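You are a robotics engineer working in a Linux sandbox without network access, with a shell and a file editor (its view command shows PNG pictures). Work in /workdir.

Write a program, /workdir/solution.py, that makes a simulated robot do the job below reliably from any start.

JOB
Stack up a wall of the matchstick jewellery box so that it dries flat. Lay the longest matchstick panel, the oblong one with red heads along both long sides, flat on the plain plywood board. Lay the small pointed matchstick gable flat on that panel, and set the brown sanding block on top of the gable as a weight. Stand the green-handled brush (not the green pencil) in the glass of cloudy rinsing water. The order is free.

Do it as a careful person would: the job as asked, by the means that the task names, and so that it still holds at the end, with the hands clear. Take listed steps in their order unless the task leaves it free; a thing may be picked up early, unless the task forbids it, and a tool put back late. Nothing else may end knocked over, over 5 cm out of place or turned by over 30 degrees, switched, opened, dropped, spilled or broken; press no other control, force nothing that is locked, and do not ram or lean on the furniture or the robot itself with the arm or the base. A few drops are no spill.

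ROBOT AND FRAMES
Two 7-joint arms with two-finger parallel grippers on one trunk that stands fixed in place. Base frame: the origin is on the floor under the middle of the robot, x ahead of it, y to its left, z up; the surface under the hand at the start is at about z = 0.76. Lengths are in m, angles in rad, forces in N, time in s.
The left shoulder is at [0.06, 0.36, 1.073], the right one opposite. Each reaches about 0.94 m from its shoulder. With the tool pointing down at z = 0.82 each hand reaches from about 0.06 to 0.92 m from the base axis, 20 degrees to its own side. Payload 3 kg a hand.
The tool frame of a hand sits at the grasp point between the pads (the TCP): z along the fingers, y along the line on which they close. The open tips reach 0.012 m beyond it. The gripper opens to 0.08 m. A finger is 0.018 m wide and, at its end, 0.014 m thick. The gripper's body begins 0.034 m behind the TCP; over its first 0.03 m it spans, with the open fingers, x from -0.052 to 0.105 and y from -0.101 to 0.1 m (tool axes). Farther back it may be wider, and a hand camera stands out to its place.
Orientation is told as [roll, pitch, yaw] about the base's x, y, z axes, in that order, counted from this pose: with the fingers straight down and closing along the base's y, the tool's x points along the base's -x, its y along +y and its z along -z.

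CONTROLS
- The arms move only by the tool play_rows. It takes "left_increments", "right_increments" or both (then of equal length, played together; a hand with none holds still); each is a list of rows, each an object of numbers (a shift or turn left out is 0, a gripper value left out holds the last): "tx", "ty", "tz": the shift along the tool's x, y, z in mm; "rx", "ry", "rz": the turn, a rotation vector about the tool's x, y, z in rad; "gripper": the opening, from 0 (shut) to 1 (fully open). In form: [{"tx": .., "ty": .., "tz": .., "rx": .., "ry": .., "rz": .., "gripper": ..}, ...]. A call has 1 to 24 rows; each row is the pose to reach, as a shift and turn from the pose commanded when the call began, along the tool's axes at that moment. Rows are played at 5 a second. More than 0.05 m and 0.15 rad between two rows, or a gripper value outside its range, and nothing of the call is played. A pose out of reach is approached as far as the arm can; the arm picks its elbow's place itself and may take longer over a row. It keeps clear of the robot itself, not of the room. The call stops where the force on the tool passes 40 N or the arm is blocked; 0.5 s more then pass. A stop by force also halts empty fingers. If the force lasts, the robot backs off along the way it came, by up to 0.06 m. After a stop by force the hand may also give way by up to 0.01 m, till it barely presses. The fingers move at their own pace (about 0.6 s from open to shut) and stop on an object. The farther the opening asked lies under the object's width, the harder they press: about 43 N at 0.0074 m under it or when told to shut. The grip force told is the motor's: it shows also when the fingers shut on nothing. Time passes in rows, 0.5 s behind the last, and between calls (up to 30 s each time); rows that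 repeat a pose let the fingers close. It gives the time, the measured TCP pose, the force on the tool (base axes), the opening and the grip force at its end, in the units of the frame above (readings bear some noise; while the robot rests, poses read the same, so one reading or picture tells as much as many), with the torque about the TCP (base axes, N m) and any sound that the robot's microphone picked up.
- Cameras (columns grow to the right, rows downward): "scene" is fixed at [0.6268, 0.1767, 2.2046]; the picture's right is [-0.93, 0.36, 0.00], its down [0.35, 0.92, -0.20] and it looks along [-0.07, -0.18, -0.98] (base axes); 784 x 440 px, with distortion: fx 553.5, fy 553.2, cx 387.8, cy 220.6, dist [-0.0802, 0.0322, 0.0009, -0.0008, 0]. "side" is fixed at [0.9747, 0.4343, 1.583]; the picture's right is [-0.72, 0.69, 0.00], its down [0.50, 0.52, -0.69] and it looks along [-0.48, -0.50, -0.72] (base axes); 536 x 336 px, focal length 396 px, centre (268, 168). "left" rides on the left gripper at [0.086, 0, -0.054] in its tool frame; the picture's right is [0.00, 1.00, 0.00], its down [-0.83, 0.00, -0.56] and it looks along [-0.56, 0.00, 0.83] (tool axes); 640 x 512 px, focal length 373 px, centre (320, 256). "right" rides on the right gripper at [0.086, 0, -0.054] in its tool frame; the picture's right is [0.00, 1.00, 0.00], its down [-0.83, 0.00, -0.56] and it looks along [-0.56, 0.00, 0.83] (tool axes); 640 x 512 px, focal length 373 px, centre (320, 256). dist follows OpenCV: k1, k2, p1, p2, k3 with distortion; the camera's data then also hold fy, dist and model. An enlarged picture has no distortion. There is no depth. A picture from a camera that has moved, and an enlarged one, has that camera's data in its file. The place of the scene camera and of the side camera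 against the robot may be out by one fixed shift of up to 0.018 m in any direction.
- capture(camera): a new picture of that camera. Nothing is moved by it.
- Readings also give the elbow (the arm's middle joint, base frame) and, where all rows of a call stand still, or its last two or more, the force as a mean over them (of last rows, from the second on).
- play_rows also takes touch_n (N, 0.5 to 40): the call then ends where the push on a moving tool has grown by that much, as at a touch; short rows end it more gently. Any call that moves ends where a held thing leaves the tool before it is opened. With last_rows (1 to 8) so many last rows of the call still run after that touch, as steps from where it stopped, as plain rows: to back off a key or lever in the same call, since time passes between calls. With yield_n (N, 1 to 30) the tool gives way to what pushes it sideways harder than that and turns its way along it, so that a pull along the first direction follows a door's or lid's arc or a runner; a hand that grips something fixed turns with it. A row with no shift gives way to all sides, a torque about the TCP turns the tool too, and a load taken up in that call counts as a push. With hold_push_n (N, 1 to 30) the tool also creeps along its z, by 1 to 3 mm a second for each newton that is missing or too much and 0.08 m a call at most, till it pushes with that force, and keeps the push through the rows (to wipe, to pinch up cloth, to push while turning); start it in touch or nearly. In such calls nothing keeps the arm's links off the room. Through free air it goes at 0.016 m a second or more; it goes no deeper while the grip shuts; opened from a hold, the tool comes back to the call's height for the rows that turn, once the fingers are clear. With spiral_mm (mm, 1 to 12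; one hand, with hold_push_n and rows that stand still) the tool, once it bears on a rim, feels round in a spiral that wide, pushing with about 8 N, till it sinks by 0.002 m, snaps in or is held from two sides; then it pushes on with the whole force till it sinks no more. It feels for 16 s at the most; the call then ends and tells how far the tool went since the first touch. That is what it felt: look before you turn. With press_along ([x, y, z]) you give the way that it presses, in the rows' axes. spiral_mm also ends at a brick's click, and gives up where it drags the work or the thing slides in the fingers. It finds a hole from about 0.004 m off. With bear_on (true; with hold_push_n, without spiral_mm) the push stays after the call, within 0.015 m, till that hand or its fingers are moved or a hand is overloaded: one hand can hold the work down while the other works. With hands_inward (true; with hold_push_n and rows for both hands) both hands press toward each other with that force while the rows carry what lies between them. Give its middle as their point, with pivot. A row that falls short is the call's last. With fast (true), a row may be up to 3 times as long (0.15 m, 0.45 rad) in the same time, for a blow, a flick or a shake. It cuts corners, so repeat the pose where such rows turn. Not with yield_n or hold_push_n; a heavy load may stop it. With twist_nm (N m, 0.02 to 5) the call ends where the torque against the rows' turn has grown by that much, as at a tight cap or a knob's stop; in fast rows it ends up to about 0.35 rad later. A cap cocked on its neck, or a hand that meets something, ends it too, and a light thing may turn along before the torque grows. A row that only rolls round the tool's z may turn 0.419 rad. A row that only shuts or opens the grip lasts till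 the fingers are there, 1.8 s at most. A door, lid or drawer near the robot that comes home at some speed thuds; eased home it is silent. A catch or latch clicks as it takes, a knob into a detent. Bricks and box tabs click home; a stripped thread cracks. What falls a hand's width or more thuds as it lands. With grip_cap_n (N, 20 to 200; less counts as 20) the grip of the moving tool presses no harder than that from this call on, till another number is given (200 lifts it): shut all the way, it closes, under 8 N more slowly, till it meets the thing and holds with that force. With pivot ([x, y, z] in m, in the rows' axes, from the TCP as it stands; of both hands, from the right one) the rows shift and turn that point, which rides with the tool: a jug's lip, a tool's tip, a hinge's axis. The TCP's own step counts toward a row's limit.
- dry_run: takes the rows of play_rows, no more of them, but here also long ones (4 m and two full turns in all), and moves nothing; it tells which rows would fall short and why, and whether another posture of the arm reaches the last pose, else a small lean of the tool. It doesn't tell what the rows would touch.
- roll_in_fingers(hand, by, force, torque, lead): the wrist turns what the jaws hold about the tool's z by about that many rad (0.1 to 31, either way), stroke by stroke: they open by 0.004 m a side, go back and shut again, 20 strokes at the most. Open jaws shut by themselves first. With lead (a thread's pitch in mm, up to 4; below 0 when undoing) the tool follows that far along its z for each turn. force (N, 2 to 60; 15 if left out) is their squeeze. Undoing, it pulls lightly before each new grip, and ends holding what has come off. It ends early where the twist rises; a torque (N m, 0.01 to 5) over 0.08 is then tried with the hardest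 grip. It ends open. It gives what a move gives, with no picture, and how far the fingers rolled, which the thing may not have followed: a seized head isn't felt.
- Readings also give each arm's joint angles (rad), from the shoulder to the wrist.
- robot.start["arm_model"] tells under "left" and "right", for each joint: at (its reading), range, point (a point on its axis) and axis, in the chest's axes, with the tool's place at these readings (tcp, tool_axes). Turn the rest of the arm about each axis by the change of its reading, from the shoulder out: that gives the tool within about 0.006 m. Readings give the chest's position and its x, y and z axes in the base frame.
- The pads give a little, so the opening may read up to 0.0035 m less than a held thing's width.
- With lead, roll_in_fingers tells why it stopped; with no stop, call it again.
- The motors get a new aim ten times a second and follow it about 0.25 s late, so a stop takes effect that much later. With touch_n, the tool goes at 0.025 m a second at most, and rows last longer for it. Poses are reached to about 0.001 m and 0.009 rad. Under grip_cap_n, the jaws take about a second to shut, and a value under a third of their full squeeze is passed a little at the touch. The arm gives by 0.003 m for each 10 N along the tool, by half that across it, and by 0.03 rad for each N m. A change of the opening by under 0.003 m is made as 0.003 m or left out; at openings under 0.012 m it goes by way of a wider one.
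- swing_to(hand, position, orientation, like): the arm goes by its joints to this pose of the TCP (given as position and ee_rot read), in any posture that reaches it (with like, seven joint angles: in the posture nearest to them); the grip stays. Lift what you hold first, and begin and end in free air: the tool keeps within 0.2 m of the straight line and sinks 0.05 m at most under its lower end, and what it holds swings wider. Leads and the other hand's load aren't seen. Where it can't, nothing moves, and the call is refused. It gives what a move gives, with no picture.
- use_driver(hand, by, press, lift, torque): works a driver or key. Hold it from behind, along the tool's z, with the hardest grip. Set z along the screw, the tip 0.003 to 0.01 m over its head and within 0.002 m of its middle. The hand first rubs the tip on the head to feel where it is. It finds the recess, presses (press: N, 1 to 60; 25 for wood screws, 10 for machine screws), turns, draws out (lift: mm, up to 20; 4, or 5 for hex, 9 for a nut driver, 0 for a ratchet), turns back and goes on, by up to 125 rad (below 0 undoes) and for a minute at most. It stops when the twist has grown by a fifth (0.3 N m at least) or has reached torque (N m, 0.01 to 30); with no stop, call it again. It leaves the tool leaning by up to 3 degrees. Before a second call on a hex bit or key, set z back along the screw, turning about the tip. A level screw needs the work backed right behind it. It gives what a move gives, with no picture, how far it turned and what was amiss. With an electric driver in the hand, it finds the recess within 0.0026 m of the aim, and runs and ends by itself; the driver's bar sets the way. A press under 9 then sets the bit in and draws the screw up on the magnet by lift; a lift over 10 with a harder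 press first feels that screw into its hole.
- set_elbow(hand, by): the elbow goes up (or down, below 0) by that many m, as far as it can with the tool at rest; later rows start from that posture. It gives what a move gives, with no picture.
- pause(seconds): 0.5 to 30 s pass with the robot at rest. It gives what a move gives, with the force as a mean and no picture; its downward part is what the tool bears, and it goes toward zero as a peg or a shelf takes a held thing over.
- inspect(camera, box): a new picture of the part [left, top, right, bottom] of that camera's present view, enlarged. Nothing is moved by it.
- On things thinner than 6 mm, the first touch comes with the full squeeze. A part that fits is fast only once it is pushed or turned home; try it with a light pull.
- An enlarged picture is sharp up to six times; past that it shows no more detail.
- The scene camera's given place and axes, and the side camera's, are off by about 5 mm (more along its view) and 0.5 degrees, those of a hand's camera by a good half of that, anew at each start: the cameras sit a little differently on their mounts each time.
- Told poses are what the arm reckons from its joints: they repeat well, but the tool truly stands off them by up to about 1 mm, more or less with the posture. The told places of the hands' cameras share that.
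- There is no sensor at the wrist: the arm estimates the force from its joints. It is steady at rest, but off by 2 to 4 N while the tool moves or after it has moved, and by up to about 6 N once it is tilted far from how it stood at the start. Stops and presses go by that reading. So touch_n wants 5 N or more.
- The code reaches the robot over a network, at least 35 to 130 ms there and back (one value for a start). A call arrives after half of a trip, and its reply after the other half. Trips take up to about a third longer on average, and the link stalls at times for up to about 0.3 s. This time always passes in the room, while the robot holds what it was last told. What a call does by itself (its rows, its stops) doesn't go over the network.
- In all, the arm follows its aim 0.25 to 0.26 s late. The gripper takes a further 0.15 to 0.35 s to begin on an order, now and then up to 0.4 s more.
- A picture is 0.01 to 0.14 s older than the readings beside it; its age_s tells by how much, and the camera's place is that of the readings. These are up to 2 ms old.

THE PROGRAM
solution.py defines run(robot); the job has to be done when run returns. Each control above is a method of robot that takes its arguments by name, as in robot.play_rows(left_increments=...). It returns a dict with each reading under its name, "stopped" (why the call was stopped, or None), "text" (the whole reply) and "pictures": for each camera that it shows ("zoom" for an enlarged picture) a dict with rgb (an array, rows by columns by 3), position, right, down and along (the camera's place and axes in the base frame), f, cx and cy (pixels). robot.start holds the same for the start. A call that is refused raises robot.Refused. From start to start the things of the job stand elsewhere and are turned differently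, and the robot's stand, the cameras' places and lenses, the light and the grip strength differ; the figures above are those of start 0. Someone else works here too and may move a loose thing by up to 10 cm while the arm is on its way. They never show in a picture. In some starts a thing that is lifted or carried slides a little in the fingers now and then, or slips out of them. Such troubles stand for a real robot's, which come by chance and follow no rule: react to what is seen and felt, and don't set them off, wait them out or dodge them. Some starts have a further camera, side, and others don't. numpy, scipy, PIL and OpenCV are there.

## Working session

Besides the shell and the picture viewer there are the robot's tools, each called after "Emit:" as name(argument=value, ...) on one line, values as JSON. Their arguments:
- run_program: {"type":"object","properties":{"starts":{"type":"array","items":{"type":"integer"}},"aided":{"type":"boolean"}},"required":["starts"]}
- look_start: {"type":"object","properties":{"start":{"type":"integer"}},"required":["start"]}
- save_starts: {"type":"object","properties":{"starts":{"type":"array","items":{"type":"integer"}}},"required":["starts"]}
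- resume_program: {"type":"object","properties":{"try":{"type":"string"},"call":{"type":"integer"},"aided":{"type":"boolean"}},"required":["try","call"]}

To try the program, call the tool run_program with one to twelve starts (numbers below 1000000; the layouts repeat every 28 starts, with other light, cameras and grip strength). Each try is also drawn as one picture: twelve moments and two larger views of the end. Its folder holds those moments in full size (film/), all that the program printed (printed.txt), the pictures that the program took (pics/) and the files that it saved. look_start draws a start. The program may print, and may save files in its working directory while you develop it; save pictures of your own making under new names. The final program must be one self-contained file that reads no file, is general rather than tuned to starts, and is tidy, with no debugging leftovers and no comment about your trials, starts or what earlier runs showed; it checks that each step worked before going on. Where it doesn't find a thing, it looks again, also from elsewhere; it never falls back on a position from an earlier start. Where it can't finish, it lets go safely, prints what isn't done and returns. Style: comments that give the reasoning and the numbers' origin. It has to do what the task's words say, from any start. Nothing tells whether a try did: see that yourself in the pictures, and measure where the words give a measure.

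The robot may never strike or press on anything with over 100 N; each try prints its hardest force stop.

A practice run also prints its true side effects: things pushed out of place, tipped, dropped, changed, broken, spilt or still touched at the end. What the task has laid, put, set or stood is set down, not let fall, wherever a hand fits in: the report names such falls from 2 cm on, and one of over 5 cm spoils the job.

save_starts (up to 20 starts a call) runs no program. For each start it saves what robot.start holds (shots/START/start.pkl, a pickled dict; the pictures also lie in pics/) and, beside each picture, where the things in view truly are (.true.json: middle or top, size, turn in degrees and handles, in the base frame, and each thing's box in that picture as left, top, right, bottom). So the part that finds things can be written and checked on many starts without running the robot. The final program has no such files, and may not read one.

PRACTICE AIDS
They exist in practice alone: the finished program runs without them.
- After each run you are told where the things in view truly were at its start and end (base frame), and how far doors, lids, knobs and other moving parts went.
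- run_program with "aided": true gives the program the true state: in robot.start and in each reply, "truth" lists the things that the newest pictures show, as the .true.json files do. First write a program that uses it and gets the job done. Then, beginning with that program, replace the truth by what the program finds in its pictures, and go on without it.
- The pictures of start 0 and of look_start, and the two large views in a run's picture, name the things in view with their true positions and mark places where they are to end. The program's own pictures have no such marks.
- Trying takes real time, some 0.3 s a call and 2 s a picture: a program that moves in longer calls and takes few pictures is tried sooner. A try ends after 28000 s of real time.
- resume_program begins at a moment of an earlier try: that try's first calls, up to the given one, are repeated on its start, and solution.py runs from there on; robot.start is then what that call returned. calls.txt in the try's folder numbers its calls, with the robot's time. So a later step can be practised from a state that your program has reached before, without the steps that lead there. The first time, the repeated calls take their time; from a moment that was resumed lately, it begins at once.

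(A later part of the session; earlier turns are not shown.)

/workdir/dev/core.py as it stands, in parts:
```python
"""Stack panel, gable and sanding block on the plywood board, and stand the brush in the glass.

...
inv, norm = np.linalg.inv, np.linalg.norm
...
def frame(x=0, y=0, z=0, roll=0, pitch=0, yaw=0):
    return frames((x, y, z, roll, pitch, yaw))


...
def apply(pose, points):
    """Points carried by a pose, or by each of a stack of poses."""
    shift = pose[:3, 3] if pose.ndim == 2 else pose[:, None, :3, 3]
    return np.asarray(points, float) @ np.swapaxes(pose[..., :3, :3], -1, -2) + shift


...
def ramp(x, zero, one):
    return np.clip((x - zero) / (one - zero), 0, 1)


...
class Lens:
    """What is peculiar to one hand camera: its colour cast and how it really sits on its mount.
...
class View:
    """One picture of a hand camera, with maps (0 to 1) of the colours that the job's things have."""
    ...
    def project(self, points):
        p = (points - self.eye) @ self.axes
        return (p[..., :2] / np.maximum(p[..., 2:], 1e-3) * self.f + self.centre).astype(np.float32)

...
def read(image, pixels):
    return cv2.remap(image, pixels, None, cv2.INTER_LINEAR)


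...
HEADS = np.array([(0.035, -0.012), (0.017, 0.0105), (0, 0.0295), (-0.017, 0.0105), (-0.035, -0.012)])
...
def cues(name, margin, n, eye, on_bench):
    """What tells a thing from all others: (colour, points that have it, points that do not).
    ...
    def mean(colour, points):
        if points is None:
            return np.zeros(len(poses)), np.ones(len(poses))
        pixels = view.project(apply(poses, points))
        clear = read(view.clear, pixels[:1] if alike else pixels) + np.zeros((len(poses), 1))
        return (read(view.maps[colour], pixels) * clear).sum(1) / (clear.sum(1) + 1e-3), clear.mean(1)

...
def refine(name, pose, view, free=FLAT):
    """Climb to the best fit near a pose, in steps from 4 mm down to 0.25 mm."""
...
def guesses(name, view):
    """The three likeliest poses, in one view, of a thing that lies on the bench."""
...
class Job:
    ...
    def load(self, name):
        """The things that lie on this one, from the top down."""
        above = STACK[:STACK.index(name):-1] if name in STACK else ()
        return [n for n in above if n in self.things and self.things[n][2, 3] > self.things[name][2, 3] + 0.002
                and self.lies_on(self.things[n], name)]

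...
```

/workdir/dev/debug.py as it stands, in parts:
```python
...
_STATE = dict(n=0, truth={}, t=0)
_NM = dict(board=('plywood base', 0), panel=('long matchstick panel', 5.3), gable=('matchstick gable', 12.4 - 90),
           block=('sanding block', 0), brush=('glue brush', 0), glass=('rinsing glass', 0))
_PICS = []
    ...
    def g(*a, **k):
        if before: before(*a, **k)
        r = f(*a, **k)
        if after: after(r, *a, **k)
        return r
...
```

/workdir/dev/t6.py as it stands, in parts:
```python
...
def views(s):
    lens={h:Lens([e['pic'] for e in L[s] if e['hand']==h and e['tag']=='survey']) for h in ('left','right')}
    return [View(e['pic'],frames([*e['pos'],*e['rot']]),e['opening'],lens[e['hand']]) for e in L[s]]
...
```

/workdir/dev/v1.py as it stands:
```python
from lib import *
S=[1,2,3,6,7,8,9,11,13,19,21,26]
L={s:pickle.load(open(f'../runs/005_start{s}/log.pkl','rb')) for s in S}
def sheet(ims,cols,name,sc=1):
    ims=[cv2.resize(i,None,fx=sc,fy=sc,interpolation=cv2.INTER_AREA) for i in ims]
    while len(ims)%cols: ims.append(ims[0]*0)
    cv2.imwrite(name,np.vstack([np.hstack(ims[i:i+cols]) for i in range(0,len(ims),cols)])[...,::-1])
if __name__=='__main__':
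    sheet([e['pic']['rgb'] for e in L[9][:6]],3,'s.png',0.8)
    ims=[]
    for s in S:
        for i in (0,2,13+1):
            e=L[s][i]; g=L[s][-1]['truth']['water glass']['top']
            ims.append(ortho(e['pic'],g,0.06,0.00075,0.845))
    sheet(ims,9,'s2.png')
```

View /workdir/runs/006_start0/film.png

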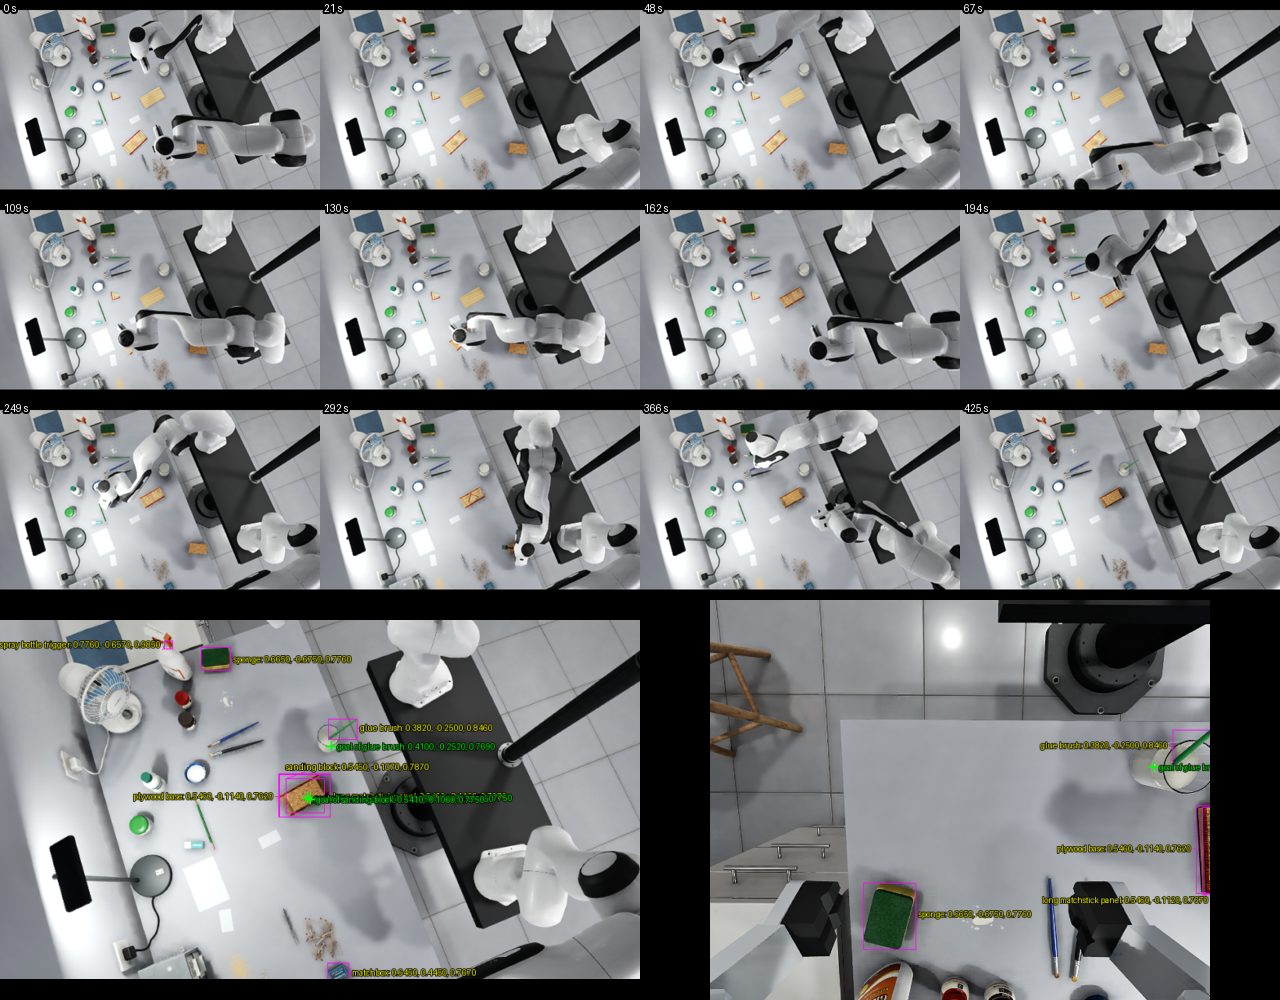

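```bash
cd /workdir/runs/006_start0; ls; grep -v "picture" dbg.txt | cut -c1-230 | head -90
```

```text
calls.txt
dbg.txt
film
film.png
log.pkl
pics
printed.txt
solution.py
   0.0 SURVEY
  35.2   find board [0.5441 -0.1153 0.7600 | 0.0 0.0 10.0] true [0.545, -0.114, 0.762] yaw -170 tilt 0
  35.2   find panel [0.7501 0.1164 0.7600 | 0.0 0.0 22.1] true [0.75, 0.119, 0.763] yaw -158 tilt 0
  35.2   find gable None true [0.777, -0.21, 0.762] yaw -49 tilt 0
  35.2   find block [0.3942 0.2964 0.7600 | 0.0 0.0 154.5] true [0.393, 0.294, 0.775] yaw -26 tilt 0
  35.2   find glass [0.4095 -0.2537 0.7600 | 0.0 0.0 0.0] true [0.41, -0.252, 0.803] yaw 19 tilt 0
  35.2   find brush [0.6782 -0.4641 0.7600 | 0.0 0.0 -21.8] true [0.678, -0.462, 0.764] yaw -21 tilt 0
  77.6   find board [0.5441 -0.1153 0.7600 | 0.0 0.0 10.0] true [0.545, -0.114, 0.762] yaw -170 tilt 0
  77.6   find panel [0.7501 0.1164 0.7600 | 0.0 0.0 22.1] true [0.75, 0.119, 0.763] yaw -158 tilt 0
  77.6   find gable [0.7729 -0.2107 0.7600 | 0.0 0.0 -48.4] true [0.777, -0.21, 0.762] yaw -49 tilt 0
  77.6   find block [0.3942 0.2964 0.7600 | 0.0 0.0 154.5] true [0.393, 0.294, 0.775] yaw -26 tilt 0
  77.6   find glass [0.4105 -0.2530 0.7600 | 0.0 0.0 0.0] true [0.41, -0.252, 0.803] yaw 19 tilt 0
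  77.6   find brush [0.6782 -0.4641 0.7600 | 0.0 0.0 -21.8] true [0.678, -0.462, 0.764] yaw -21 tilt 0
  92.4   check board True [0.5448 -0.1149 0.7600 | 0.0 0.0 10.2] d [0.8 0.3 0.  0.  0.  0.2] [1. 1. 1.] [1. 1. 1.] true [0.545, -0.114, 0.762] yaw -170 tilt 0
 100.3   check glass True [0.4103 -0.2527 0.7600 | 0.0 0.0 0.0] d [0.8 1.  0.  0.  0.  0. ] [0.85 1.  ] [1. 1.] true [0.41, -0.252, 0.803] yaw 19 tilt 0
 103.8   undone ['panel', 'gable', 'block', 'brush'] clutter 65831 [array([0.001, 0.002, 0.002]), array([ 0.002,  0.   , -0.004])]
 103.8 PLAN panel 0.30 left grip [-0.0200 0.0000 0.0125 | 0.0 0.0 0.0] goal [0.5448 -0.1149 0.7640 | 0.0 0.0 -169.8]
 110.8   check panel True [0.7490 0.1192 0.7600 | 0.0 0.0 23.3] d [0.  3.  0.  0.  0.  1.2] [1.   0.94 0.98 0.98] [1. 1. 1. 1.] true [0.75, 0.119, 0.763] yaw -158 tilt 0
 115.7   play left [0.7307 0.1115 0.7910 | -0.2 -0.2 23.2] op 0.0801 0.0 [-0.7, 1.1, 1.7] {'touch_n': 8} 
 115.7   check panel False [0.7525 0.1251 0.7600 | 0.0 0.0 23.3] d [ 5.5  4.   0.   0.   0.  -0. ] [-0.28  0.    1.    0.06] [1. 1. 1. 1.] true [0.7, 0.111, 0.763] yaw -158 tilt 0
 115.7   find panel [0.7008 0.1117 0.7600 | 0.0 0.0 21.9] true [0.7, 0.111, 0.763] yaw -158 tilt 0
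 115.7 TROUBLE the panel is no longer where it was
 118.0   play left [0.7307 0.1115 0.7912 | -0.2 -0.2 23.2] op 0.0801 0.0 [-0.8, 0.9, 1.8] {} 
 118.0   not reached left [0.7193 0.1191 0.7725 | 0.0 0.0 -158.1] [0.5645 -0.1114 0.7765 | 0.0 0.0 -169.8]
 118.0   not reached left [0.7193 0.1191 0.7725 | 0.0 0.0 -158.1] [0.5251 -0.1185 0.7765 | 0.0 0.0 10.2]
 118.0   not reached right [0.6729 0.1005 0.7725 | 0.0 0.0 21.9] [0.5153 -0.1203 0.7765 | 0.0 0.0 10.2]
 118.0   not reached left [0.6915 0.1079 0.7725 | 0.0 0.0 21.9] [0.5546 -0.1132 0.7765 | 0.0 0.0 -169.8]
 118.0   not reached left [0.6729 0.1005 0.7725 | 0.0 0.0 21.9] [0.5743 -0.1096 0.7765 | 0.0 0.0 -169.8]
 118.0   not reached left [0.7101 0.1154 0.7725 | 0.0 0.0 -158.1] [0.5546 -0.1132 0.7765 | 0.0 0.0 -169.8]
 118.0   not reached left [0.7286 0.1229 0.7725 | 0.0 0.0 -158.1] [0.5743 -0.1096 0.7765 | 0.0 0.0 -169.8]
 118.0 PLAN panel 0.58 left grip [-0.0100 0.0000 0.0125 | 0.0 0.0 0.0] goal [0.5448 -0.1149 0.7640 | 0.0 0.0 10.2]
 124.7   check panel True [0.6992 0.1110 0.7600 | 0.0 0.0 23.3] d [-1.7  0.   0.   0.   0.   1.4] [1.   0.99 0.98 1.  ] [1. 1. 1. 1.] true [0.7, 0.111, 0.763] yaw -158 tilt 0
 129.7   play left [0.6899 0.1066 0.7916 | -0.2 -0.1 23.2] op 0.0801 0.0 [-1.4, 1.3, 0.8] {'touch_n': 8} 
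 129.7   check panel True [0.6992 0.1102 0.7600 | 0.0 0.0 22.9] d [-0.3 -0.7  0.   0.   0.  -0.4] [1.   0.99 1.   0.98] [1. 1. 1. 1.] true [0.7, 0.111, 0.763] yaw -158 tilt 0
 131.3   play left [0.6897 0.1058 0.7914 | 0.1 0.2 23.2] op 0.0801 0.1 [-1.0, 1.3, 0.5] {'touch_n': 8} 
 134.4   play left [0.6905 0.1058 0.7725 | 0.1 0.2 23.2] op 0.0801 0.2 [0.7, 2.6, 0.3] {'touch_n': 5} stopped in row 12 (left hand): the force on the tool changed by as much as was asked; the commanded pose now lies on the row's l
 137.8   play left [0.6895 0.1060 0.7725 | 0.1 0.2 23.2] op 0.0744 20.7 [0.7, 2.5, -0.8] {'grip_cap_n': 20} 
 137.8   check panel True [0.6986 0.1111 0.7600 | 0.0 0.0 22.1] d [-0.2  1.   0.   0.   0.  -0.8] [1. 1. 1. 1.] [0.85 0.5  1.   0.5 ] true [0.7, 0.111, 0.763] yaw -158 tilt 0
 137.8   grip [-0.0103 -0.0013 0.0125 | 0.1 0.2 1.1]
 137.8   route [0.6895 0.1060 0.7975 | 0.1 0.2 23.2] [0.5545 -0.1141 0.7985 | 0.1 0.2 11.3] [0.5348 -0.1180 0.7985 | 0.1 0.2 11.3]
 143.2   check panel True [0.5631 -0.1102 0.7845 | -0.1 0.1 11.0] d [-0.   0.  -2.   0.   0.   0.8] [0.98 1.   1.  ] [0.88 0.5  1.  ] true [0.565, -0.11, 0.789] yaw -170 tilt 0
 143.2   grip [-0.0104 -0.0011 0.0145 | 0.1 0.2 0.3]  
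 143.2   check board True [0.5449 -0.1139 0.7600 | 0.0 0.0 9.8] d [ 0.3  1.   0.   0.   0.  -0.4] [1. 1. 1.] [0.12 0.5  0.12] true [0.545, -0.114, 0.762] yaw -170 tilt 0
 145.9   play left [0.5359 -0.1174 0.7867 | 0.2 0.1 10.0] op 0.0744 20.6 [-1.0, 0.4, 0.5] {'touch_n': 8} 
 145.9   check panel True [0.5461 -0.1155 0.7722 | 0.1 -0.1 9.0] d [-0.  -1.   0.   0.   0.  -0.8] [0.99 0.99 1.  ] [0.83 0.5  1.  ] true [0.547, -0.115, 0.777] yaw -171 tilt 0
 145.9   grip [-0.0104 -0.0002 0.0145 | 0.1 0.2 1.1]  
 147.3   play left [0.5342 -0.1155 0.7867 | -0.2 0.4 10.8] op 0.0744 20.4 [0.6, 0.8, 0.8] {'touch_n': 8} 
 149.7   play left [0.5348 -0.1154 0.7766 | -0.2 0.3 10.8] op 0.0744 20.7 [0.1, 1.9, -0.6] {'touch_n': 5} stopped in row 9 (left hand): the force on the tool changed by as much as was asked; the commanded pose now lies on the row'
 152.1   play left [0.5349 -0.1154 0.7766 | -0.2 0.3 10.8] op 0.0801 0.1 [0.3, 1.7, -0.6] {} 
 153.9   check panel True [0.5455 -0.1133 0.7640 | 0.0 0.0 9.2] d [ 0.8  0.5  0.   0.   0.  -0.6] [1.   0.94 1.  ] [1. 1. 1.] true [0.546, -0.113, 0.767] yaw -170 tilt 0
 153.9   not reached right [0.7783 -0.2058 0.7725 | 0.0 0.0 131.6] [0.5461 -0.1165 0.7815 | 0.0 0.0 9.2]
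 153.9   not reached right [0.7783 -0.2058 0.7725 | 0.0 0.0 -48.4] [0.5450 -0.1101 0.7815 | 0.0 0.0 9.2]
 153.9   not reached right [0.7783 -0.2058 0.7725 | 0.0 0.0 131.6] [0.5450 -0.1101 0.7815 | 0.0 0.0 -170.8]
 153.9   not reached right [0.7783 -0.2058 0.7725 | 0.0 0.0 -48.4] [0.5461 -0.1165 0.7815 | 0.0 0.0 -170.8]
 153.9   not reached right [0.7783 -0.2058 0.7732 | 0.0 4.6 131.6] [0.5461 -0.1165 0.7822 | 0.0 4.6 9.2]
 153.9   not reached right [0.7783 -0.2058 0.7732 | 0.0 -4.6 131.6] [0.5461 -0.1165 0.7822 | -0.0 -4.6 9.2]
 153.9   not reached right [0.7783 -0.2058 0.7725 | 0.0 0.0 131.6] [0.5486 -0.1144 0.7815 | 0.0 0.0 69.2]
 153.9   not reached right [0.7783 -0.2058 0.7732 | -0.0 4.6 -48.4] [0.5450 -0.1101 0.7822 | -0.0 4.6 9.2]
 153.9   not reached right [0.7783 -0.2058 0.7732 | 0.0 -4.6 -48.4] [0.5450 -0.1101 0.7822 | 0.0 -4.6 9.2]
 153.9   not reached right [0.7783 -0.2058 0.7725 | 0.0 0.0 131.6] [0.5488 -0.1128 0.7815 | 0.0 0.0 99.2]
 153.9   not reached right [0.7783 -0.2058 0.7725 | 0.0 0.0 131.6] [0.5476 -0.1158 0.7815 | 0.0 0.0 39.2]
 153.9   not reached right [0.7783 -0.2058 0.7725 | 0.0 0.0 -48.4] [0.5425 -0.1121 0.7815 | 0.0 0.0 69.2]
 153.9 PLAN gable None
 153.9   not reached right [0.7783 -0.2058 0.7725 | 0.0 0.0 131.6] [0.5663 0.0564 0.7725 | 0.0 0.0 60.0]
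 153.9   not reached right [0.7783 -0.2058 0.7725 | 0.0 0.0 131.6] [0.5363 0.0564 0.7725 | 0.0 0.0 60.0]
 153.9   not reached right [0.7783 -0.2058 0.7725 | 0.0 0.0 131.6] [0.5663 0.0636 0.7725 | 0.0 0.0 120.0]
 153.9   not reached right [0.7783 -0.2058 0.7725 | 0.0 0.0 131.6] [0.5363 0.0636 0.7725 | 0.0 0.0 120.0]
 153.9   not reached right [0.7783 -0.2058 0.7725 | 0.0 0.0 -48.4] [0.5537 0.0636 0.7725 | 0.0 0.0 60.0]
 153.9   not reached right [0.7783 -0.2058 0.7725 | 0.0 0.0 -48.4] [0.5237 0.0636 0.7725 | 0.0 0.0 60.0]
 153.9   not reached right [0.7783 -0.2058 0.7725 | 0.0 0.0 -48.4] [0.5537 0.0564 0.7725 | 0.0 0.0 120.0]
 153.9   not reached right [0.7783 -0.2058 0.7725 | 0.0 0.0 -48.4] [0.5237 0.0564 0.7725 | 0.0 0.0 120.0]
 153.9   not reached right [0.7783 -0.2058 0.7725 | 0.0 0.0 131.6] [0.5600 0.0527 0.7725 | 0.0 0.0 -0.0]
 153.9   not reached right [0.7783 -0.2058 0.7725 | 0.0 0.0 131.6] [0.5300 0.0527 0.7725 | 0.0 0.0 -0.0]
 153.9   not reached right [0.7783 -0.2058 0.7725 | 0.0 0.0 131.6] [0.5600 0.0673 0.7725 | 0.0 0.0 180.0]
 153.9   not reached right [0.7783 -0.2058 0.7725 | 0.0 0.0 131.6] [0.5300 0.0673 0.7725 | 0.0 0.0 180.0]
 153.9 PLAN gable None
 153.9   not reached right [0.6318 -0.4455 0.7725 | 0.0 0.0 -21.8] [0.3702 -0.2527 0.9055 | 0.0 62.0 0.0]
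 153.9   not reached right [0.6225 -0.4418 0.7725 | 0.0 0.0 -21.8] [0.3655 -0.2527 0.9143 | 0.0 62.0 0.0]
 153.9   not reached right [0.6411 -0.4492 0.7725 | 0.0 0.0 -21.8] [0.3749 -0.2527 0.8967 | 0.0 62.0 0.0]
 153.9   not reached right [0.6133 -0.4380 0.7725 | 0.0 0.0 -21.8] [0.3608 -0.2527 0.9231 | 0.0 62.0 0.0]
 153.9   not reached right [0.6318 -0.4455 0.7725 | 0.0 0.0 -21.8] [0.3716 -0.2631 0.9055 | -0.0 62.0 15.0]
 153.9   not reached right [0.6225 -0.4418 0.7725 | 0.0 0.0 -21.8] [0.3670 -0.2643 0.9143 | -0.0 62.0 15.0]
 153.9 PLAN brush 0.76 right grip [-0.0500 0.0000 0.0125 | 0.0 0.0 0.0] goal [0.3836 -0.2456 0.8555 | 0.0 62.0 -15.0]
 170.4   check brush True [0.6790 -0.4628 0.7600 | 0.0 0.0 -21.8] d [ 0.3  1.5  0.   0.   0.  -0. ] [1. 1. 1.] [1. 1. 1.] true [0.678, -0.462, 0.764] yaw -21 tilt 0
 175.3   play right [0.6330 -0.4452 0.7942 | -0.2 -0.2 -21.9] op 0.0204 0.0 [-0.4, -0.3, -1.1] {'touch_n': 8} 
 175.3   check brush True [0.6833 -0.4656 0.7600 | 0.0 0.0 -23.7] d [ 5.  -1.   0.   0.   0.  -1.8] [1. 1. 0.] [1. 1. 0.] true [0.678, -0.462, 0.764] yaw -21 tilt 0
 176.6   play right [0.6371 -0.4453 0.7928 | -0.2 -0.2 -23.8] op 0.0204 0.1 [-2.2, 0.4, -0.4] {'touch_n': 8} 
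 176.6   check brush False [0.6818 -0.4619 0.7600 | 0.0 0.0 -19.4] d [-2.9  2.8  0.   0.   0.   4.2] [1. 1. 0.] [1.   1.   0.34] true [0.678, -0.462, 0.764] yaw -21 tilt 0
 176.6   find brush None true [0.678, -0.462, 0.764] yaw -21 tilt 0
 176.6 TROUBLE the brush is no longer where it was
```

```bash
cd /workdir/runs/006_start0; grep -v "not reached\|touch_n': 8" dbg.txt | awk '$1>176.6' | cut -c1-200 | grep -v "picture" | sed -n '1,200p' | awk '$1>345'; grep -n "dry_run" calls.txt | sed -n '2,3p' | cut -c1-400
```

```text
 345.8   check brush True [0.6850 -0.4637 0.7600 | 0.0 0.0 -20.6] d [5.5 1.  0.  0.  0.  0.9] [1. 1. 1.] [1. 1. 1.] true [0.678, -0.462, 0.764] yaw -21 tilt 0
 347.1   check brush True [0.6850 -0.4648 0.7600 | 0.0 0.0 -23.1] d [ 0.5 -1.   0.   0.   0.  -2.4] [1.   1.   0.97] [1. 1. 1.] true [0.678, -0.462, 0.764] yaw -21 tilt 0
 348.4   check brush True [0.6849 -0.4650 0.7600 | 0.0 0.0 -23.1] d [ 0.  -0.3  0.   0.   0.   0. ] [1.   0.99 1.  ] [1. 1. 1.] true [0.678, -0.462, 0.764] yaw -21 tilt 0
 353.0   play right [0.6489 -0.4494 0.7726 | -0.4 0.1 -23.5] op 0.0201 0.0 [-0.6, -0.8, 0.3] {'touch_n': 5} stopped in row 13 (right hand): the force on the tool changed by as much as was asked; the c
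 356.1   play right [0.6489 -0.4494 0.7726 | -0.4 0.1 -23.5] op 0.0057 42.8 [-0.5, -0.7, 0.1] {'grip_cap_n': 40} 
 356.1   check brush True [0.6776 -0.4619 0.7600 | 0.0 0.0 -23.4] d [-8.   0.   0.   0.   0.  -0.3] [0.94 1.   0.  ] [0.47 0.5  0.  ] true [0.678, -0.462, 0.764] yaw -23 tilt 0
 356.1   grip [-0.0313 0.0001 0.0126 | -0.4 0.1 -0.1]
 364.2   route [0.6489 -0.4494 0.7976 | -0.4 0.1 -23.5] [0.5044 -0.3510 0.9810 | -0.5 31.1 -11.9] [0.3599 -0.2526 0.9810 | -0.7 62.1 -0.3]
 372.9   glass from the side [1.25 0.   2.  ] [0.634 0.682] [0.938 1.   ]
 372.9   grip [-0.0312 0.0001 0.0120 | -0.4 0.4 -0.1] true [0.367, -0.253, 0.948] yaw 0 tilt 62 [0.3636 -0.2531 0.9470 | 0.4 61.7 0.5]
 374.3   play right [0.3595 -0.2528 0.9807 | -0.3 62.1 0.2] op 0.0057 43.1 [-0.3, 1.0, 0.4] {'touch_n': 6} 
 374.3   grip [-0.0310 0.0001 0.0117 | -0.4 0.4 -0.1] true [0.367, -0.253, 0.949] yaw 0 tilt 62 [0.3638 -0.2528 0.9479 | 0.4 61.7 0.5]
 376.9   play right [0.3652 -0.2533 0.9400 | -1.3 62.3 -0.7] op 0.0057 43.5 [-1.4, 0.7, 1.3] {'touch_n': 6} 
 376.9   grip [-0.0327 0.0001 0.0114 | -0.4 0.3 -0.1] true [0.372, -0.253, 0.908] yaw -1 tilt 62 [0.3705 -0.2536 0.9057 | -0.7 62.0 -0.4]
 379.9   play right [0.3772 -0.2520 0.8903 | -1.3 62.4 -1.1] op 0.0057 42.7 [-0.5, 0.0, 1.6] {'touch_n': 6} 
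 382.2   play right [0.3774 -0.2520 0.8900 | -1.0 62.6 -0.8] op 0.0297 0.1 [-1.3, 0.5, 1.2] {} 
 383.8   find_standing [0.3809 -0.2507 0.8441 | 0.0 54.0 -4.0] true [0.382, -0.25, 0.846] yaw -4 tilt 54
 392.2 SURVEY
 425.1   find board None true [0.546, -0.114, 0.762] yaw -170 tilt 0
 425.1   find panel None true [0.546, -0.112, 0.767] yaw -170 tilt 0
 425.1   find gable None true [0.541, -0.112, 0.771] yaw -174 tilt 0
 425.1   find block None true [0.545, -0.107, 0.787] yaw -171 tilt 0
 425.1   find glass [0.4098 -0.2535 0.7600 | 0.0 0.0 0.0] true [0.41, -0.252, 0.803] yaw 19 tilt 0
 425.1   find brush None true [0.382, -0.25, 0.846] yaw -4 tilt 54
 425.1   find_standing [0.3809 -0.2507 0.8441 | 0.0 54.0 -4.0] true [0.382, -0.25, 0.846] yaw -4 tilt 54
 425.1   undone [] clutter 83145 [array([0.001, 0.002, 0.002]), array([ 0.002,  0.   , -0.004])]
 425.1 END cpu 40
56:56 118.5 s dry_run
57:57 118.5 s dry_run
```

```bash
cd /workdir/dev; cat > R.py <<'E'
import sys,glob,pickle
exec(open('/workdir/dev/core.py').read())
np.set_printoptions(suppress=True,linewidth=200,precision=3,legacy='1.25')
def sheet(ims,cols,name='s.png',sc=1):
    ims=[cv2.resize(i,None,fx=sc,fy=sc,interpolation=cv2.INTER_AREA) for i in ims]
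    while len(ims)%cols: ims.append(ims[0]*0)
    cv2.imwrite('/workdir/dev/'+name,np.vstack([np.hstack(ims[i:i+cols]) for i in range(0,len(ims),cols)])[...,::-1])
NM=dict(board=('plywood base',0),panel=('long matchstick panel',5.3),gable=('matchstick gable',12.4-90),block=('sanding block',0),brush=('glue brush',0),glass=('rinsing glass',0))
class Run:
    def __init__(s,d):
        s.log=pickle.load(open(glob.glob(f'/workdir/runs/{d}/log.pkl')[0],'rb')); s.P=s.log['pics']
        s.lens={h:Lens([s.pic(i) for i in [i for i,e in enumerate(s.P) if e['hand']==h][:4]]) for h in ('left','right')}
    def pic(s,i): return {**s.P[i]['pic'],'rgb':cv2.imdecode(s.P[i]['pic']['rgb'],1)}
    def view(s,i): e=s.P[i]; return View(s.pic(i),e['pose'],e['opening'],s.lens[e['hand']])
    def truth(s,i,n):
        k,dy=NM[n];t=s.P[i]['truth'].get(k) or s.P[7]['truth'][k]; m=frame(*t['centre'][:2],.76,yaw=np.radians(t['yaw']+dy))
        return m@frame(-0.003,-0.004) if n=='gable' else m
    def draw(s,i,n=None,p=None,colour=None,v=None,margin=.002):
        v=v or s.view(i); im=s.pic(i)['rgb'].copy() if colour is None else np.dstack([(v.maps[colour]*200).astype(np.uint8)]*3)
        cv2.drawContours(im,cv2.findContours((v.clear<.5).astype(np.uint8),cv2.RETR_LIST,1)[0],-1,(0,80,255),1)
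        if n:
            if p is None: p=s.P[i+1]['things'][n]
            for c,a,b in cues(n,margin,8,apply(inv(p),v.eye),p[2,3]<.762):
                for pts,col in ((a,(0,255,255)),(b,(255,0,255))):
                    if pts is None: continue
                    for u in v.project(apply(p,pts)): cv2.circle(im,tuple(np.clip(u,-9999,9999).round().astype(int).tolist()),1,col,-1)
        cv2.putText(im,str(i),(5,25),0,.8,(255,0,0),2)
        return im
E
grep picture ../runs/006_start0/dbg.txt | awk '$1>165 && $1<200 || $1>360 && $1<385' | cut -c1-100; python - <<'E'
from R import *
r=Run('006*')
for i in range(8):
    v=r.view(i); p,f,s=refine('gable',r.truth(i,'gable'),v); print(i,f,s,[g[:2,3] for g in guesses('gable',v)])
sheet([r.draw(i) for i in range(8)],4,sc=.6)
E
```

```text
 170.4   picture 28 right [0.6320 -0.4453 0.8918 | 0.1 0.1 -21.8]
 175.3   picture 29 right [0.6330 -0.4452 0.7942 | -0.2 -0.2 -21.9]
 176.6   picture 30 right [0.6371 -0.4453 0.7928 | -0.2 -0.2 -23.8]
 185.8   picture 31 right [0.4495 -0.5589 1.1491 | -0.1 26.2 0.1]
 188.8   picture 32 right [0.6807 -0.4205 1.1505 | 0.2 17.1 0.2]
 191.9   picture 33 right [0.6593 -0.1395 1.1500 | -0.3 14.2 -0.3]
 194.5   picture 34 right [0.4796 -0.1409 1.1497 | 0.2 25.6 0.2]
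 199.8   picture 35 left [0.4498 0.5595 1.1496 | 0.3 25.9 0.3]
 372.9   picture 61 left [0.4121 0.0660 1.0618 | 0.2 -33.4 -89.7]
 374.3   picture 62 left [0.4121 0.0660 1.0618 | 0.2 -33.4 -89.7]
 376.9   picture 63 left [0.4121 0.0660 1.0618 | 0.2 -33.4 -89.7]
 383.8   picture 64 left [0.4121 0.0660 1.0618 | 0.2 -33.4 -89.7]
 383.8   picture 65 right [0.4391 -0.2519 0.9218 | -1.0 62.6 -0.8]
0 [0. 0. 0.] [0. 0. 0.] [array([ 0.801, -0.692]), array([ 0.834, -0.575])]
1 [0.582 0.588 0.922] [1. 1. 1.] [array([ 0.774, -0.212]), array([ 0.828, -0.569]), array([ 0.84 , -0.599])]
2 [0.655 0.667 0.937] [1. 1. 1.] [array([ 0.774, -0.212]), array([0.714, 0.085]), array([0.798, 0.118])]
3 [0.523 0.528 0.913] [1. 1. 1.] [array([ 0.771, -0.212])]
4 [0. 0. 0.] [0. 0. 0.] [array([0.744, 0.697]), array([0.75 , 0.607]), array([0.774, 0.574])]
5 [0. 0. 0.] [0. 0. 0.] [array([0.783, 0.151]), array([0.744, 0.697]), array([0.75 , 0.607])]
6 [0.67  0.682 0.807] [1. 1. 1.] [array([ 0.774, -0.209]), array([0.783, 0.151]), array([0.699, 0.097])]
7 [0. 0. 0.] [0. 0. 0.] [array([0.783, 0.151]), array([0.696, 0.097]), array([0.75 , 0.586])]
```

View /workdir/dev/s.png

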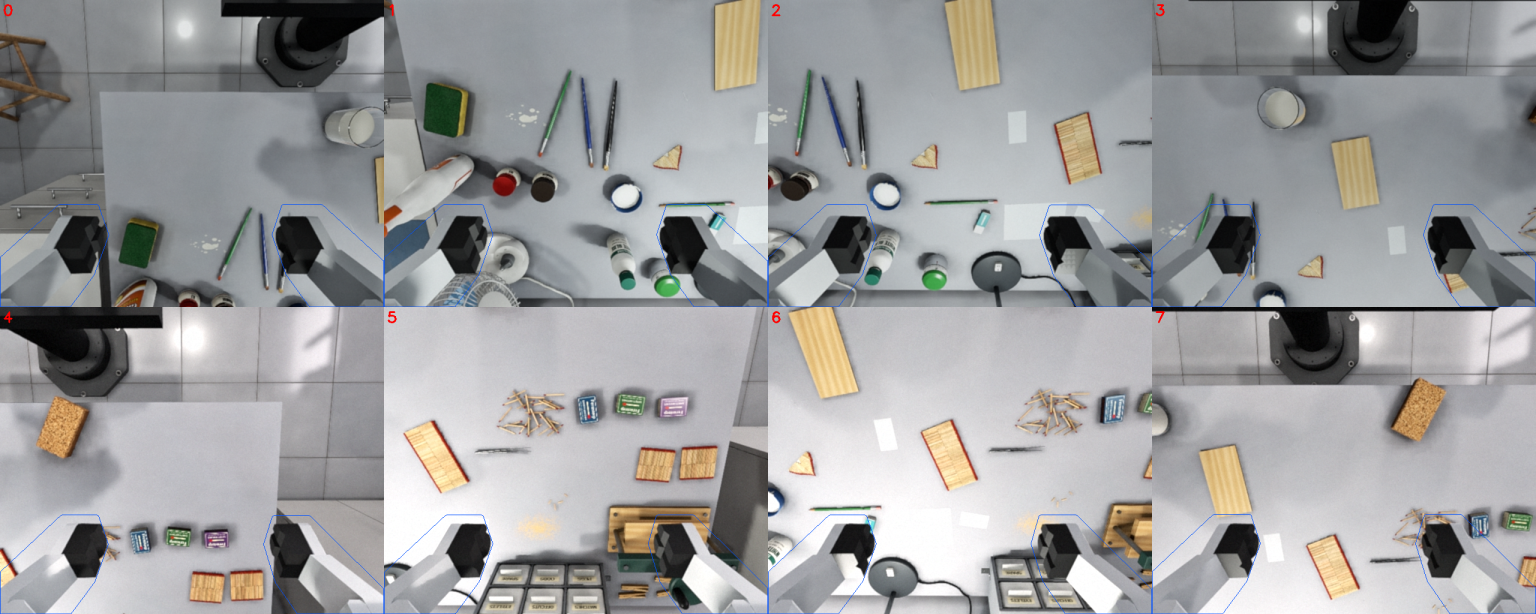

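```bash
cd /workdir/dev; python - <<'E'
from R import *
r=Run('006*')
def crop(im,v,p,h=64):
    u=v.project(p[:3,3]).astype(int); return cv2.resize(cv2.copyMakeBorder(im,200,200,200,200,0)[u[1]+200-h*4//5:u[1]+200+h*4//5,u[0]+200-h:u[0]+200+h],(640,512),interpolation=cv2.INTER_CUBIC)
v=r.view(2);g=r.truth(2,'gable')
n=len(r.P);print(n)
b=r.P[-1]['things']['block'];v2=r.view(n-5)
print(refine('block',b,v2)[1:],[(x[:3,3]) for x in guesses('block',v2)])
sheet([crop(r.pic(2)['rgb'],v,g,40),r.draw(29,'brush'),r.draw(61,'glass'),r.draw(65),crop(r.pic(n-5)['rgb'],v2,b,100),crop(r.draw(n-5,'block',b,'cork'),v2,b,100)],3,sc=.8)
E
```

```text
74
(array([0.512, 0.516, 0.996]), array([1., 1., 1.])) [array([ 0.522, -0.113,  0.76 ]), array([ 0.555, -0.107,  0.76 ]), array([ 0.582, -0.122,  0.76 ])]
```

View /workdir/dev/s.png

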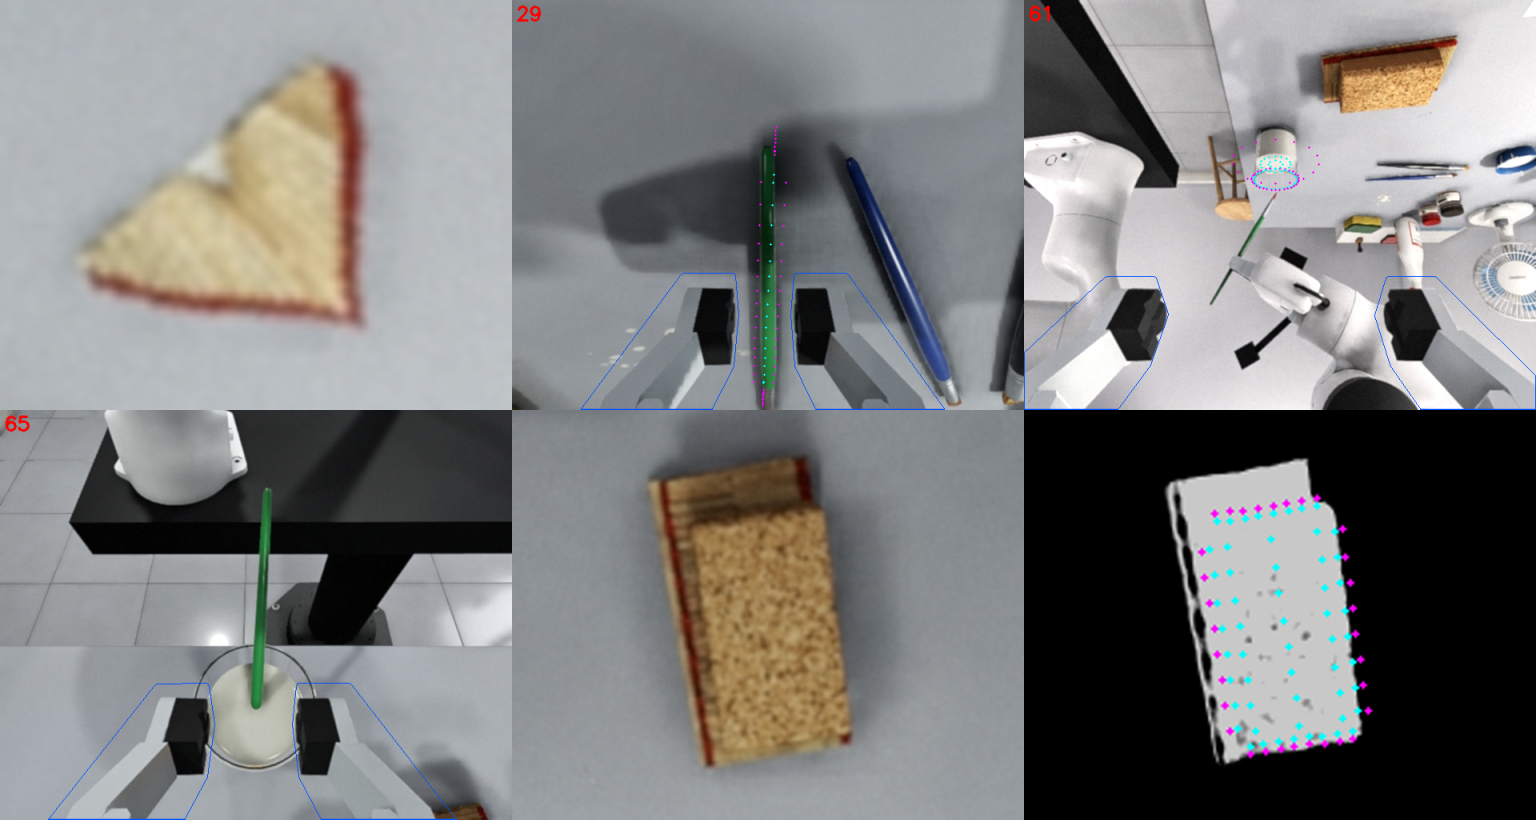

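```bash
cd /workdir/dev; grep -v "not reached\|touch_n': 8" ../runs/006_start0/dbg.txt | awk '$1>230 && $1<335' | grep "check\|picture\|grip \[\|touch" | cut -c1-190; cat > t7.py <<'E'
from R import *
import t6
def speck(rgb):
    log=np.log(cv2.GaussianBlur(rgb.astype(np.float32),(0,0),.7).mean(2)+8); out=[]
    for s in (0.7,2.0):
        g=cv2.GaussianBlur(log,(0,0),s); gy,gx=np.gradient(g)
        xx,xy,yy=(cv2.GaussianBlur(m,(0,0),1.5+1.5*s) for m in (gx*gx,gx*gy,gy*gy))
        d=np.hypot(xx-yy,2*xy); lo=np.sqrt(np.maximum((xx+yy-d)/2,0))*np.hypot(s,1.2); iso=1-d/(xx+yy+1e-9)
        out.append((lo,iso))
    return out
r=Run('006*');ims=[]
def crop(im,v,p,h=64):
    u=v.project(p[:3,3]).astype(int); return cv2.resize(cv2.copyMakeBorder(im,200,200,200,200,0)[u[1]+200-h*4//5:u[1]+200+h*4//5,u[0]+200-h:u[0]+200+h],(640,512),interpolation=cv2.INTER_CUBIC)
import sys
for i in map(int,sys.argv[1:]):
    rgb=r.pic(i)['rgb'];o=speck(rgb)
    row=[rgb]+[(np.dstack([ramp(lo,0,.05),ramp(iso,0,1),lo*0])*255).astype(np.uint8) for lo,iso in o]
    if i>65: row=[crop(x,r.view(i),r.P[i]['things']['block'],120) for x in row]
    ims+=row
sheet(ims,6,sc=.42)
E
```

```text
 235.9   picture 40 right [0.7786 -0.2063 0.8932 | 0.1 -0.1 131.3]
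 235.9   check gable True [0.7721 -0.2097 0.7600 | 0.0 0.0 -49.6] d [-1.2  0.   0.   0.   0.  -1.2] [0.96 1.   0.9 ] [1. 1. 1.] true [0.777, -0.21, 0.762] yaw -49 tilt 0
 241.0   picture 41 right [0.7771 -0.2054 0.7893 | 0.1 -0.1 130.8]
 241.0   check gable True [0.7721 -0.2094 0.7600 | 0.0 0.0 -49.2] d [-0.3  0.2  0.   0.   0.   0.4] [0.95 1.   1.  ] [1. 1. 1.] true [0.777, -0.21, 0.762] yaw -49 tilt 0
 245.4   play right [0.7781 -0.2044 0.7725 | 0.1 -0.1 130.8] op 0.0660 0.0 [-0.1, 0.0, -0.2] {'touch_n': 5} stopped in row 11 (right hand): the force on the tool changed by as much as was as
 249.4   picture 42 right [0.7778 -0.2041 0.7727 | 0.1 -0.1 130.8]
 249.4   check gable True [0.7720 -0.2085 0.7600 | 0.0 0.0 -50.0] d [-0.7  0.5  0.   0.   0.  -0.8] [0.93 0.99 1.  ] [0.95 1.   0.25] true [0.777, -0.21, 0.762] yaw -49 tilt 0
 249.4   grip [0.0004 0.0072 0.0127 | 0.1 -0.1 -179.2]
 259.8   picture 43 right [0.5461 -0.1167 0.8033 | -0.1 -0.4 10.2]
 259.8   check gable True [0.5491 -0.1098 0.7877 | 0.1 2.6 -167.9] d [-3.7  0.9 -2.9 -0.1  2.4  2.7] [0.96 1.  ] [0.95 1.  ] true [0.541, -0.114, 0.792] yaw -170 tilt 0
 259.8   grip [0.0037 0.0061 0.0158 | -0.1 2.2 178.1]  
 259.8   check panel True [0.5496 -0.1128 0.7640 | 0.0 0.0 9.2] d [ 4.1 -0.2  0.   0.   0.  -0. ] [1.   0.99 1.  ] [0.66 1.   0.47] true [0.546, -0.113, 0.767] yaw -170 tilt 0
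 262.5   picture 44 right [0.5457 -0.1156 0.7931 | -0.2 2.3 7.4]
 262.5   check gable True [0.5499 -0.1092 0.7753 | 0.1 1.5 -169.9] d [-1.5  0.5 -2.   0.   1.6  0.8] [0.96 1.  ] [0.95 1.  ] true [0.541, -0.112, 0.782] yaw -173 tilt 2
 262.5   grip [0.0048 0.0056 0.0179 | -0.1 3.8 177.3]  
 266.2   play right [0.5456 -0.1150 0.7822 | 0.0 3.7 6.6] op 0.0495 21.3 [-0.1, -0.3, 0.5] {'touch_n': 5} stopped in row 9 (right hand): the force on the tool changed by as much as was asked
 270.4   picture 45 right [0.5451 -0.1156 0.8916 | -0.0 3.7 6.5]
 270.4   check gable True [0.5438 -0.1082 0.7690 | 0.0 0.0 -173.1] d [ 5.  -1.5  0.   0.   0.  -2.4] [0.95 1.  ] [1. 1.] true [0.54, -0.112, 0.771] yaw -174 tilt 0
 270.4 PLAN block 0.20 right grip [0.0000 0.0000 0.0200 | 0.0 0.0 0.0] goal [0.5438 -0.1082 0.7720 | 0.0 0.0 6.9]
 282.2   picture 46 right [0.3945 0.2965 0.9003 | 0.0 0.0 154.6]
 282.2   check block True [0.3928 0.2940 0.7600 | 0.0 0.0 153.7] d [ 0.2  2.7  0.   0.   0.  -0.8] [1. 1. 1.] [1. 1. 1.] true [0.393, 0.294, 0.775] yaw -26 tilt 0
 286.2   picture 47 right [0.3920 0.2941 0.8237 | 0.0 0.0 153.6]
 286.2   check block True [0.3922 0.2945 0.7600 | 0.0 0.0 153.7] d [ 0.8 -0.3  0.   0.   0.   0. ] [1. 1. 1.] [1. 1. 1.] true [0.393, 0.294, 0.775] yaw -26 tilt 0
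 292.5   play right [0.3922 0.2951 0.7806 | 0.1 0.0 153.6] op 0.0801 0.0 [-0.8, -0.4, 1.0] {'touch_n': 5} 
 295.3   picture 48 right [0.3922 0.2951 0.7805 | 0.1 0.0 153.7]
 295.3   check block True [0.3929 0.2948 0.7600 | 0.0 0.0 153.7] d [-0.5 -0.5  0.   0.   0.   0. ] [1. 1. 1.] [0.38 0.5  0.71] true [0.393, 0.294, 0.775] yaw -26 tilt 0
 295.3   grip [0.0008 0.0000 0.0205 | 0.1 0.0 0.0]
 307.3   picture 49 right [0.6027 -0.1015 0.8141 | -0.0 0.1 6.8]
 307.3   check block True [0.5980 -0.1019 0.7961 | -0.2 5.3 6.2] d [-3.9  0.2  2.5 -0.1  5.2 -0.5] [0.9  0.41 1.  ] [0.5  0.5  0.71] true [0.601, -0.102, 0.809] yaw -173 tilt 0
 307.3   grip [0.0030 -0.0002 0.0183 | 0.1 -5.2 0.5]  
 307.3   check gable True [0.5436 -0.1075 0.7690 | 0.0 0.0 -172.3] d [ 0.  -0.7  0.   0.   0.   0.8] [0.92 1.  ] [0.48 0.4 ] true [0.54, -0.112, 0.771] yaw -174 tilt 0
 310.6   picture 50 right [0.5472 -0.1073 0.7990 | 0.2 -5.1 8.1]
 310.6   check block False [0.5394 -0.1084 0.7778 | 0.0 -4.8 8.6] d [-4.8 -0.3 -2.9 -0.1 -4.9  1. ] [ 1.   -0.03  1.  ] [0.5  0.5  0.79] true [0.546, -0.107, 0.793] yaw -172 tilt 5
 313.1   play right [0.5458 -0.1068 0.7958 | 0.3 -5.0 8.2] op 0.0621 26.0 [-0.6, 0.5, 0.4] {'touch_n': 5} stopped in row 3 (right hand): the force on the tool changed by as much as was asked
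 317.0   picture 51 right [0.5461 -0.1073 0.9055 | 0.0 -5.5 8.2]
 317.0   check block True [0.5455 -0.1078 0.7720 | 0.0 0.0 9.0] d [ 1.8 -0.5  0.   0.   0.   1.3] [0.78 0.56 1.  ] [1. 1. 1.] true [0.545, -0.107, 0.787] yaw -171 tilt 0
 317.0 PLAN brush 0.34 right grip [-0.0600 0.0000 0.0125 | 0.0 0.0 0.0] goal [0.3831 -0.2527 0.8555 | 0.0 62.0 0.0]
 324.1   picture 52 right [0.6223 -0.4416 0.8919 | -0.2 -0.1 -22.1]
 324.1   check brush True [0.6803 -0.4630 0.7600 | 0.0 0.0 -20.3] d [1.5 1.7 0.  0.  0.  1.7] [1. 1. 1.] [1. 1. 1.] true [0.678, -0.462, 0.764] yaw -21 tilt 0
 329.0   picture 53 right [0.6236 -0.4421 0.7936 | 0.2 0.0 -20.2]
 329.0   check brush True [0.6876 -0.4657 0.7600 | 0.0 0.0 -22.9] d [ 7.8  0.1  0.   0.   0.  -2.6] [0.98 0.87 0.  ] [1. 1. 0.] true [0.678, -0.462, 0.764] yaw -21 tilt 0
 330.3   picture 54 right [0.6330 -0.4425 0.7939 | -0.1 0.0 -22.6]
 330.3   check brush True [0.6827 -0.4650 0.7600 | 0.0 0.0 -23.7] d [-4.8 -1.3  0.   0.   0.  -0.8] [1. 1. 0.] [1. 1. 0.] true [0.678, -0.462, 0.764] yaw -21 tilt 0
 331.6   picture 55 right [0.6272 -0.4408 0.7936 | 0.0 0.0 -23.9]
 331.6   check brush True [0.6811 -0.4614 0.7600 | 0.0 0.0 -19.3] d [-2.9  2.6  0.   0.   0.   4.4] [0.97 0.95 0.  ] [1. 1. 0.] true [0.678, -0.462, 0.764] yaw -21 tilt 0
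```

```bash
cd /workdir/dev; cat > t8.py <<'E'
from R import *
import t6
def al(v,img,p,hx,hy,res,z):
    u=np.arange(-hx,hx,res)+res/2;w=np.arange(-hy,hy,res)+res/2
    U,V=np.meshgrid(u,-w); return read(img,v.project(apply(p,np.dstack([U,V,U*0+z]))))
def gridl(im,k):
    im=im.copy(); im[::k]//=2; im[:,::k]//=2; return im
r=Run('006*')
G=[];
for s in t6.S:
    if s==9: continue
    V=t6.views(s)
    v=V[12];p,f,_=refine('gable',t6.truth(t6.L[s][12]['truth'],'gable'),v)
    if f.min()>.5: G.append(al(v,t6.L[s][12]['pic']['rgb'],p,.045,.04,.000125*1.25,.003))
g=[gridl(np.mean(G,0).astype(np.uint8),32)]
for i in (41,):
    g.append(gridl(al(r.view(i),r.pic(i)['rgb'],r.P[i+1]['things']['gable'],.045,.04,.000125*1.25,.003),32))
top=np.hstack(g)
for k in (0,1):
    for pt in HEADS: cv2.circle(top,(int(288+pt[0]*6400)+576*k,int(256-pt[1]*6400)),3,(0,255,255),-1)
B=[]
for i in (28,29,52):
    v=r.view(i);p=r.truth(i,'brush')
    for im in (r.pic(i)['rgb'],np.dstack([v.maps['green'],v.maps['orange'],v.clear*.3]).__mul__(255).astype(np.uint8)):
        B.append(gridl(al(v,im,p,.1152,.008,.0002,.003),25)[:80,:1152])
cv2.imwrite('s.png',np.vstack([top]+B)[...,::-1])
E
python t8.py
```

```text
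(no output)
```

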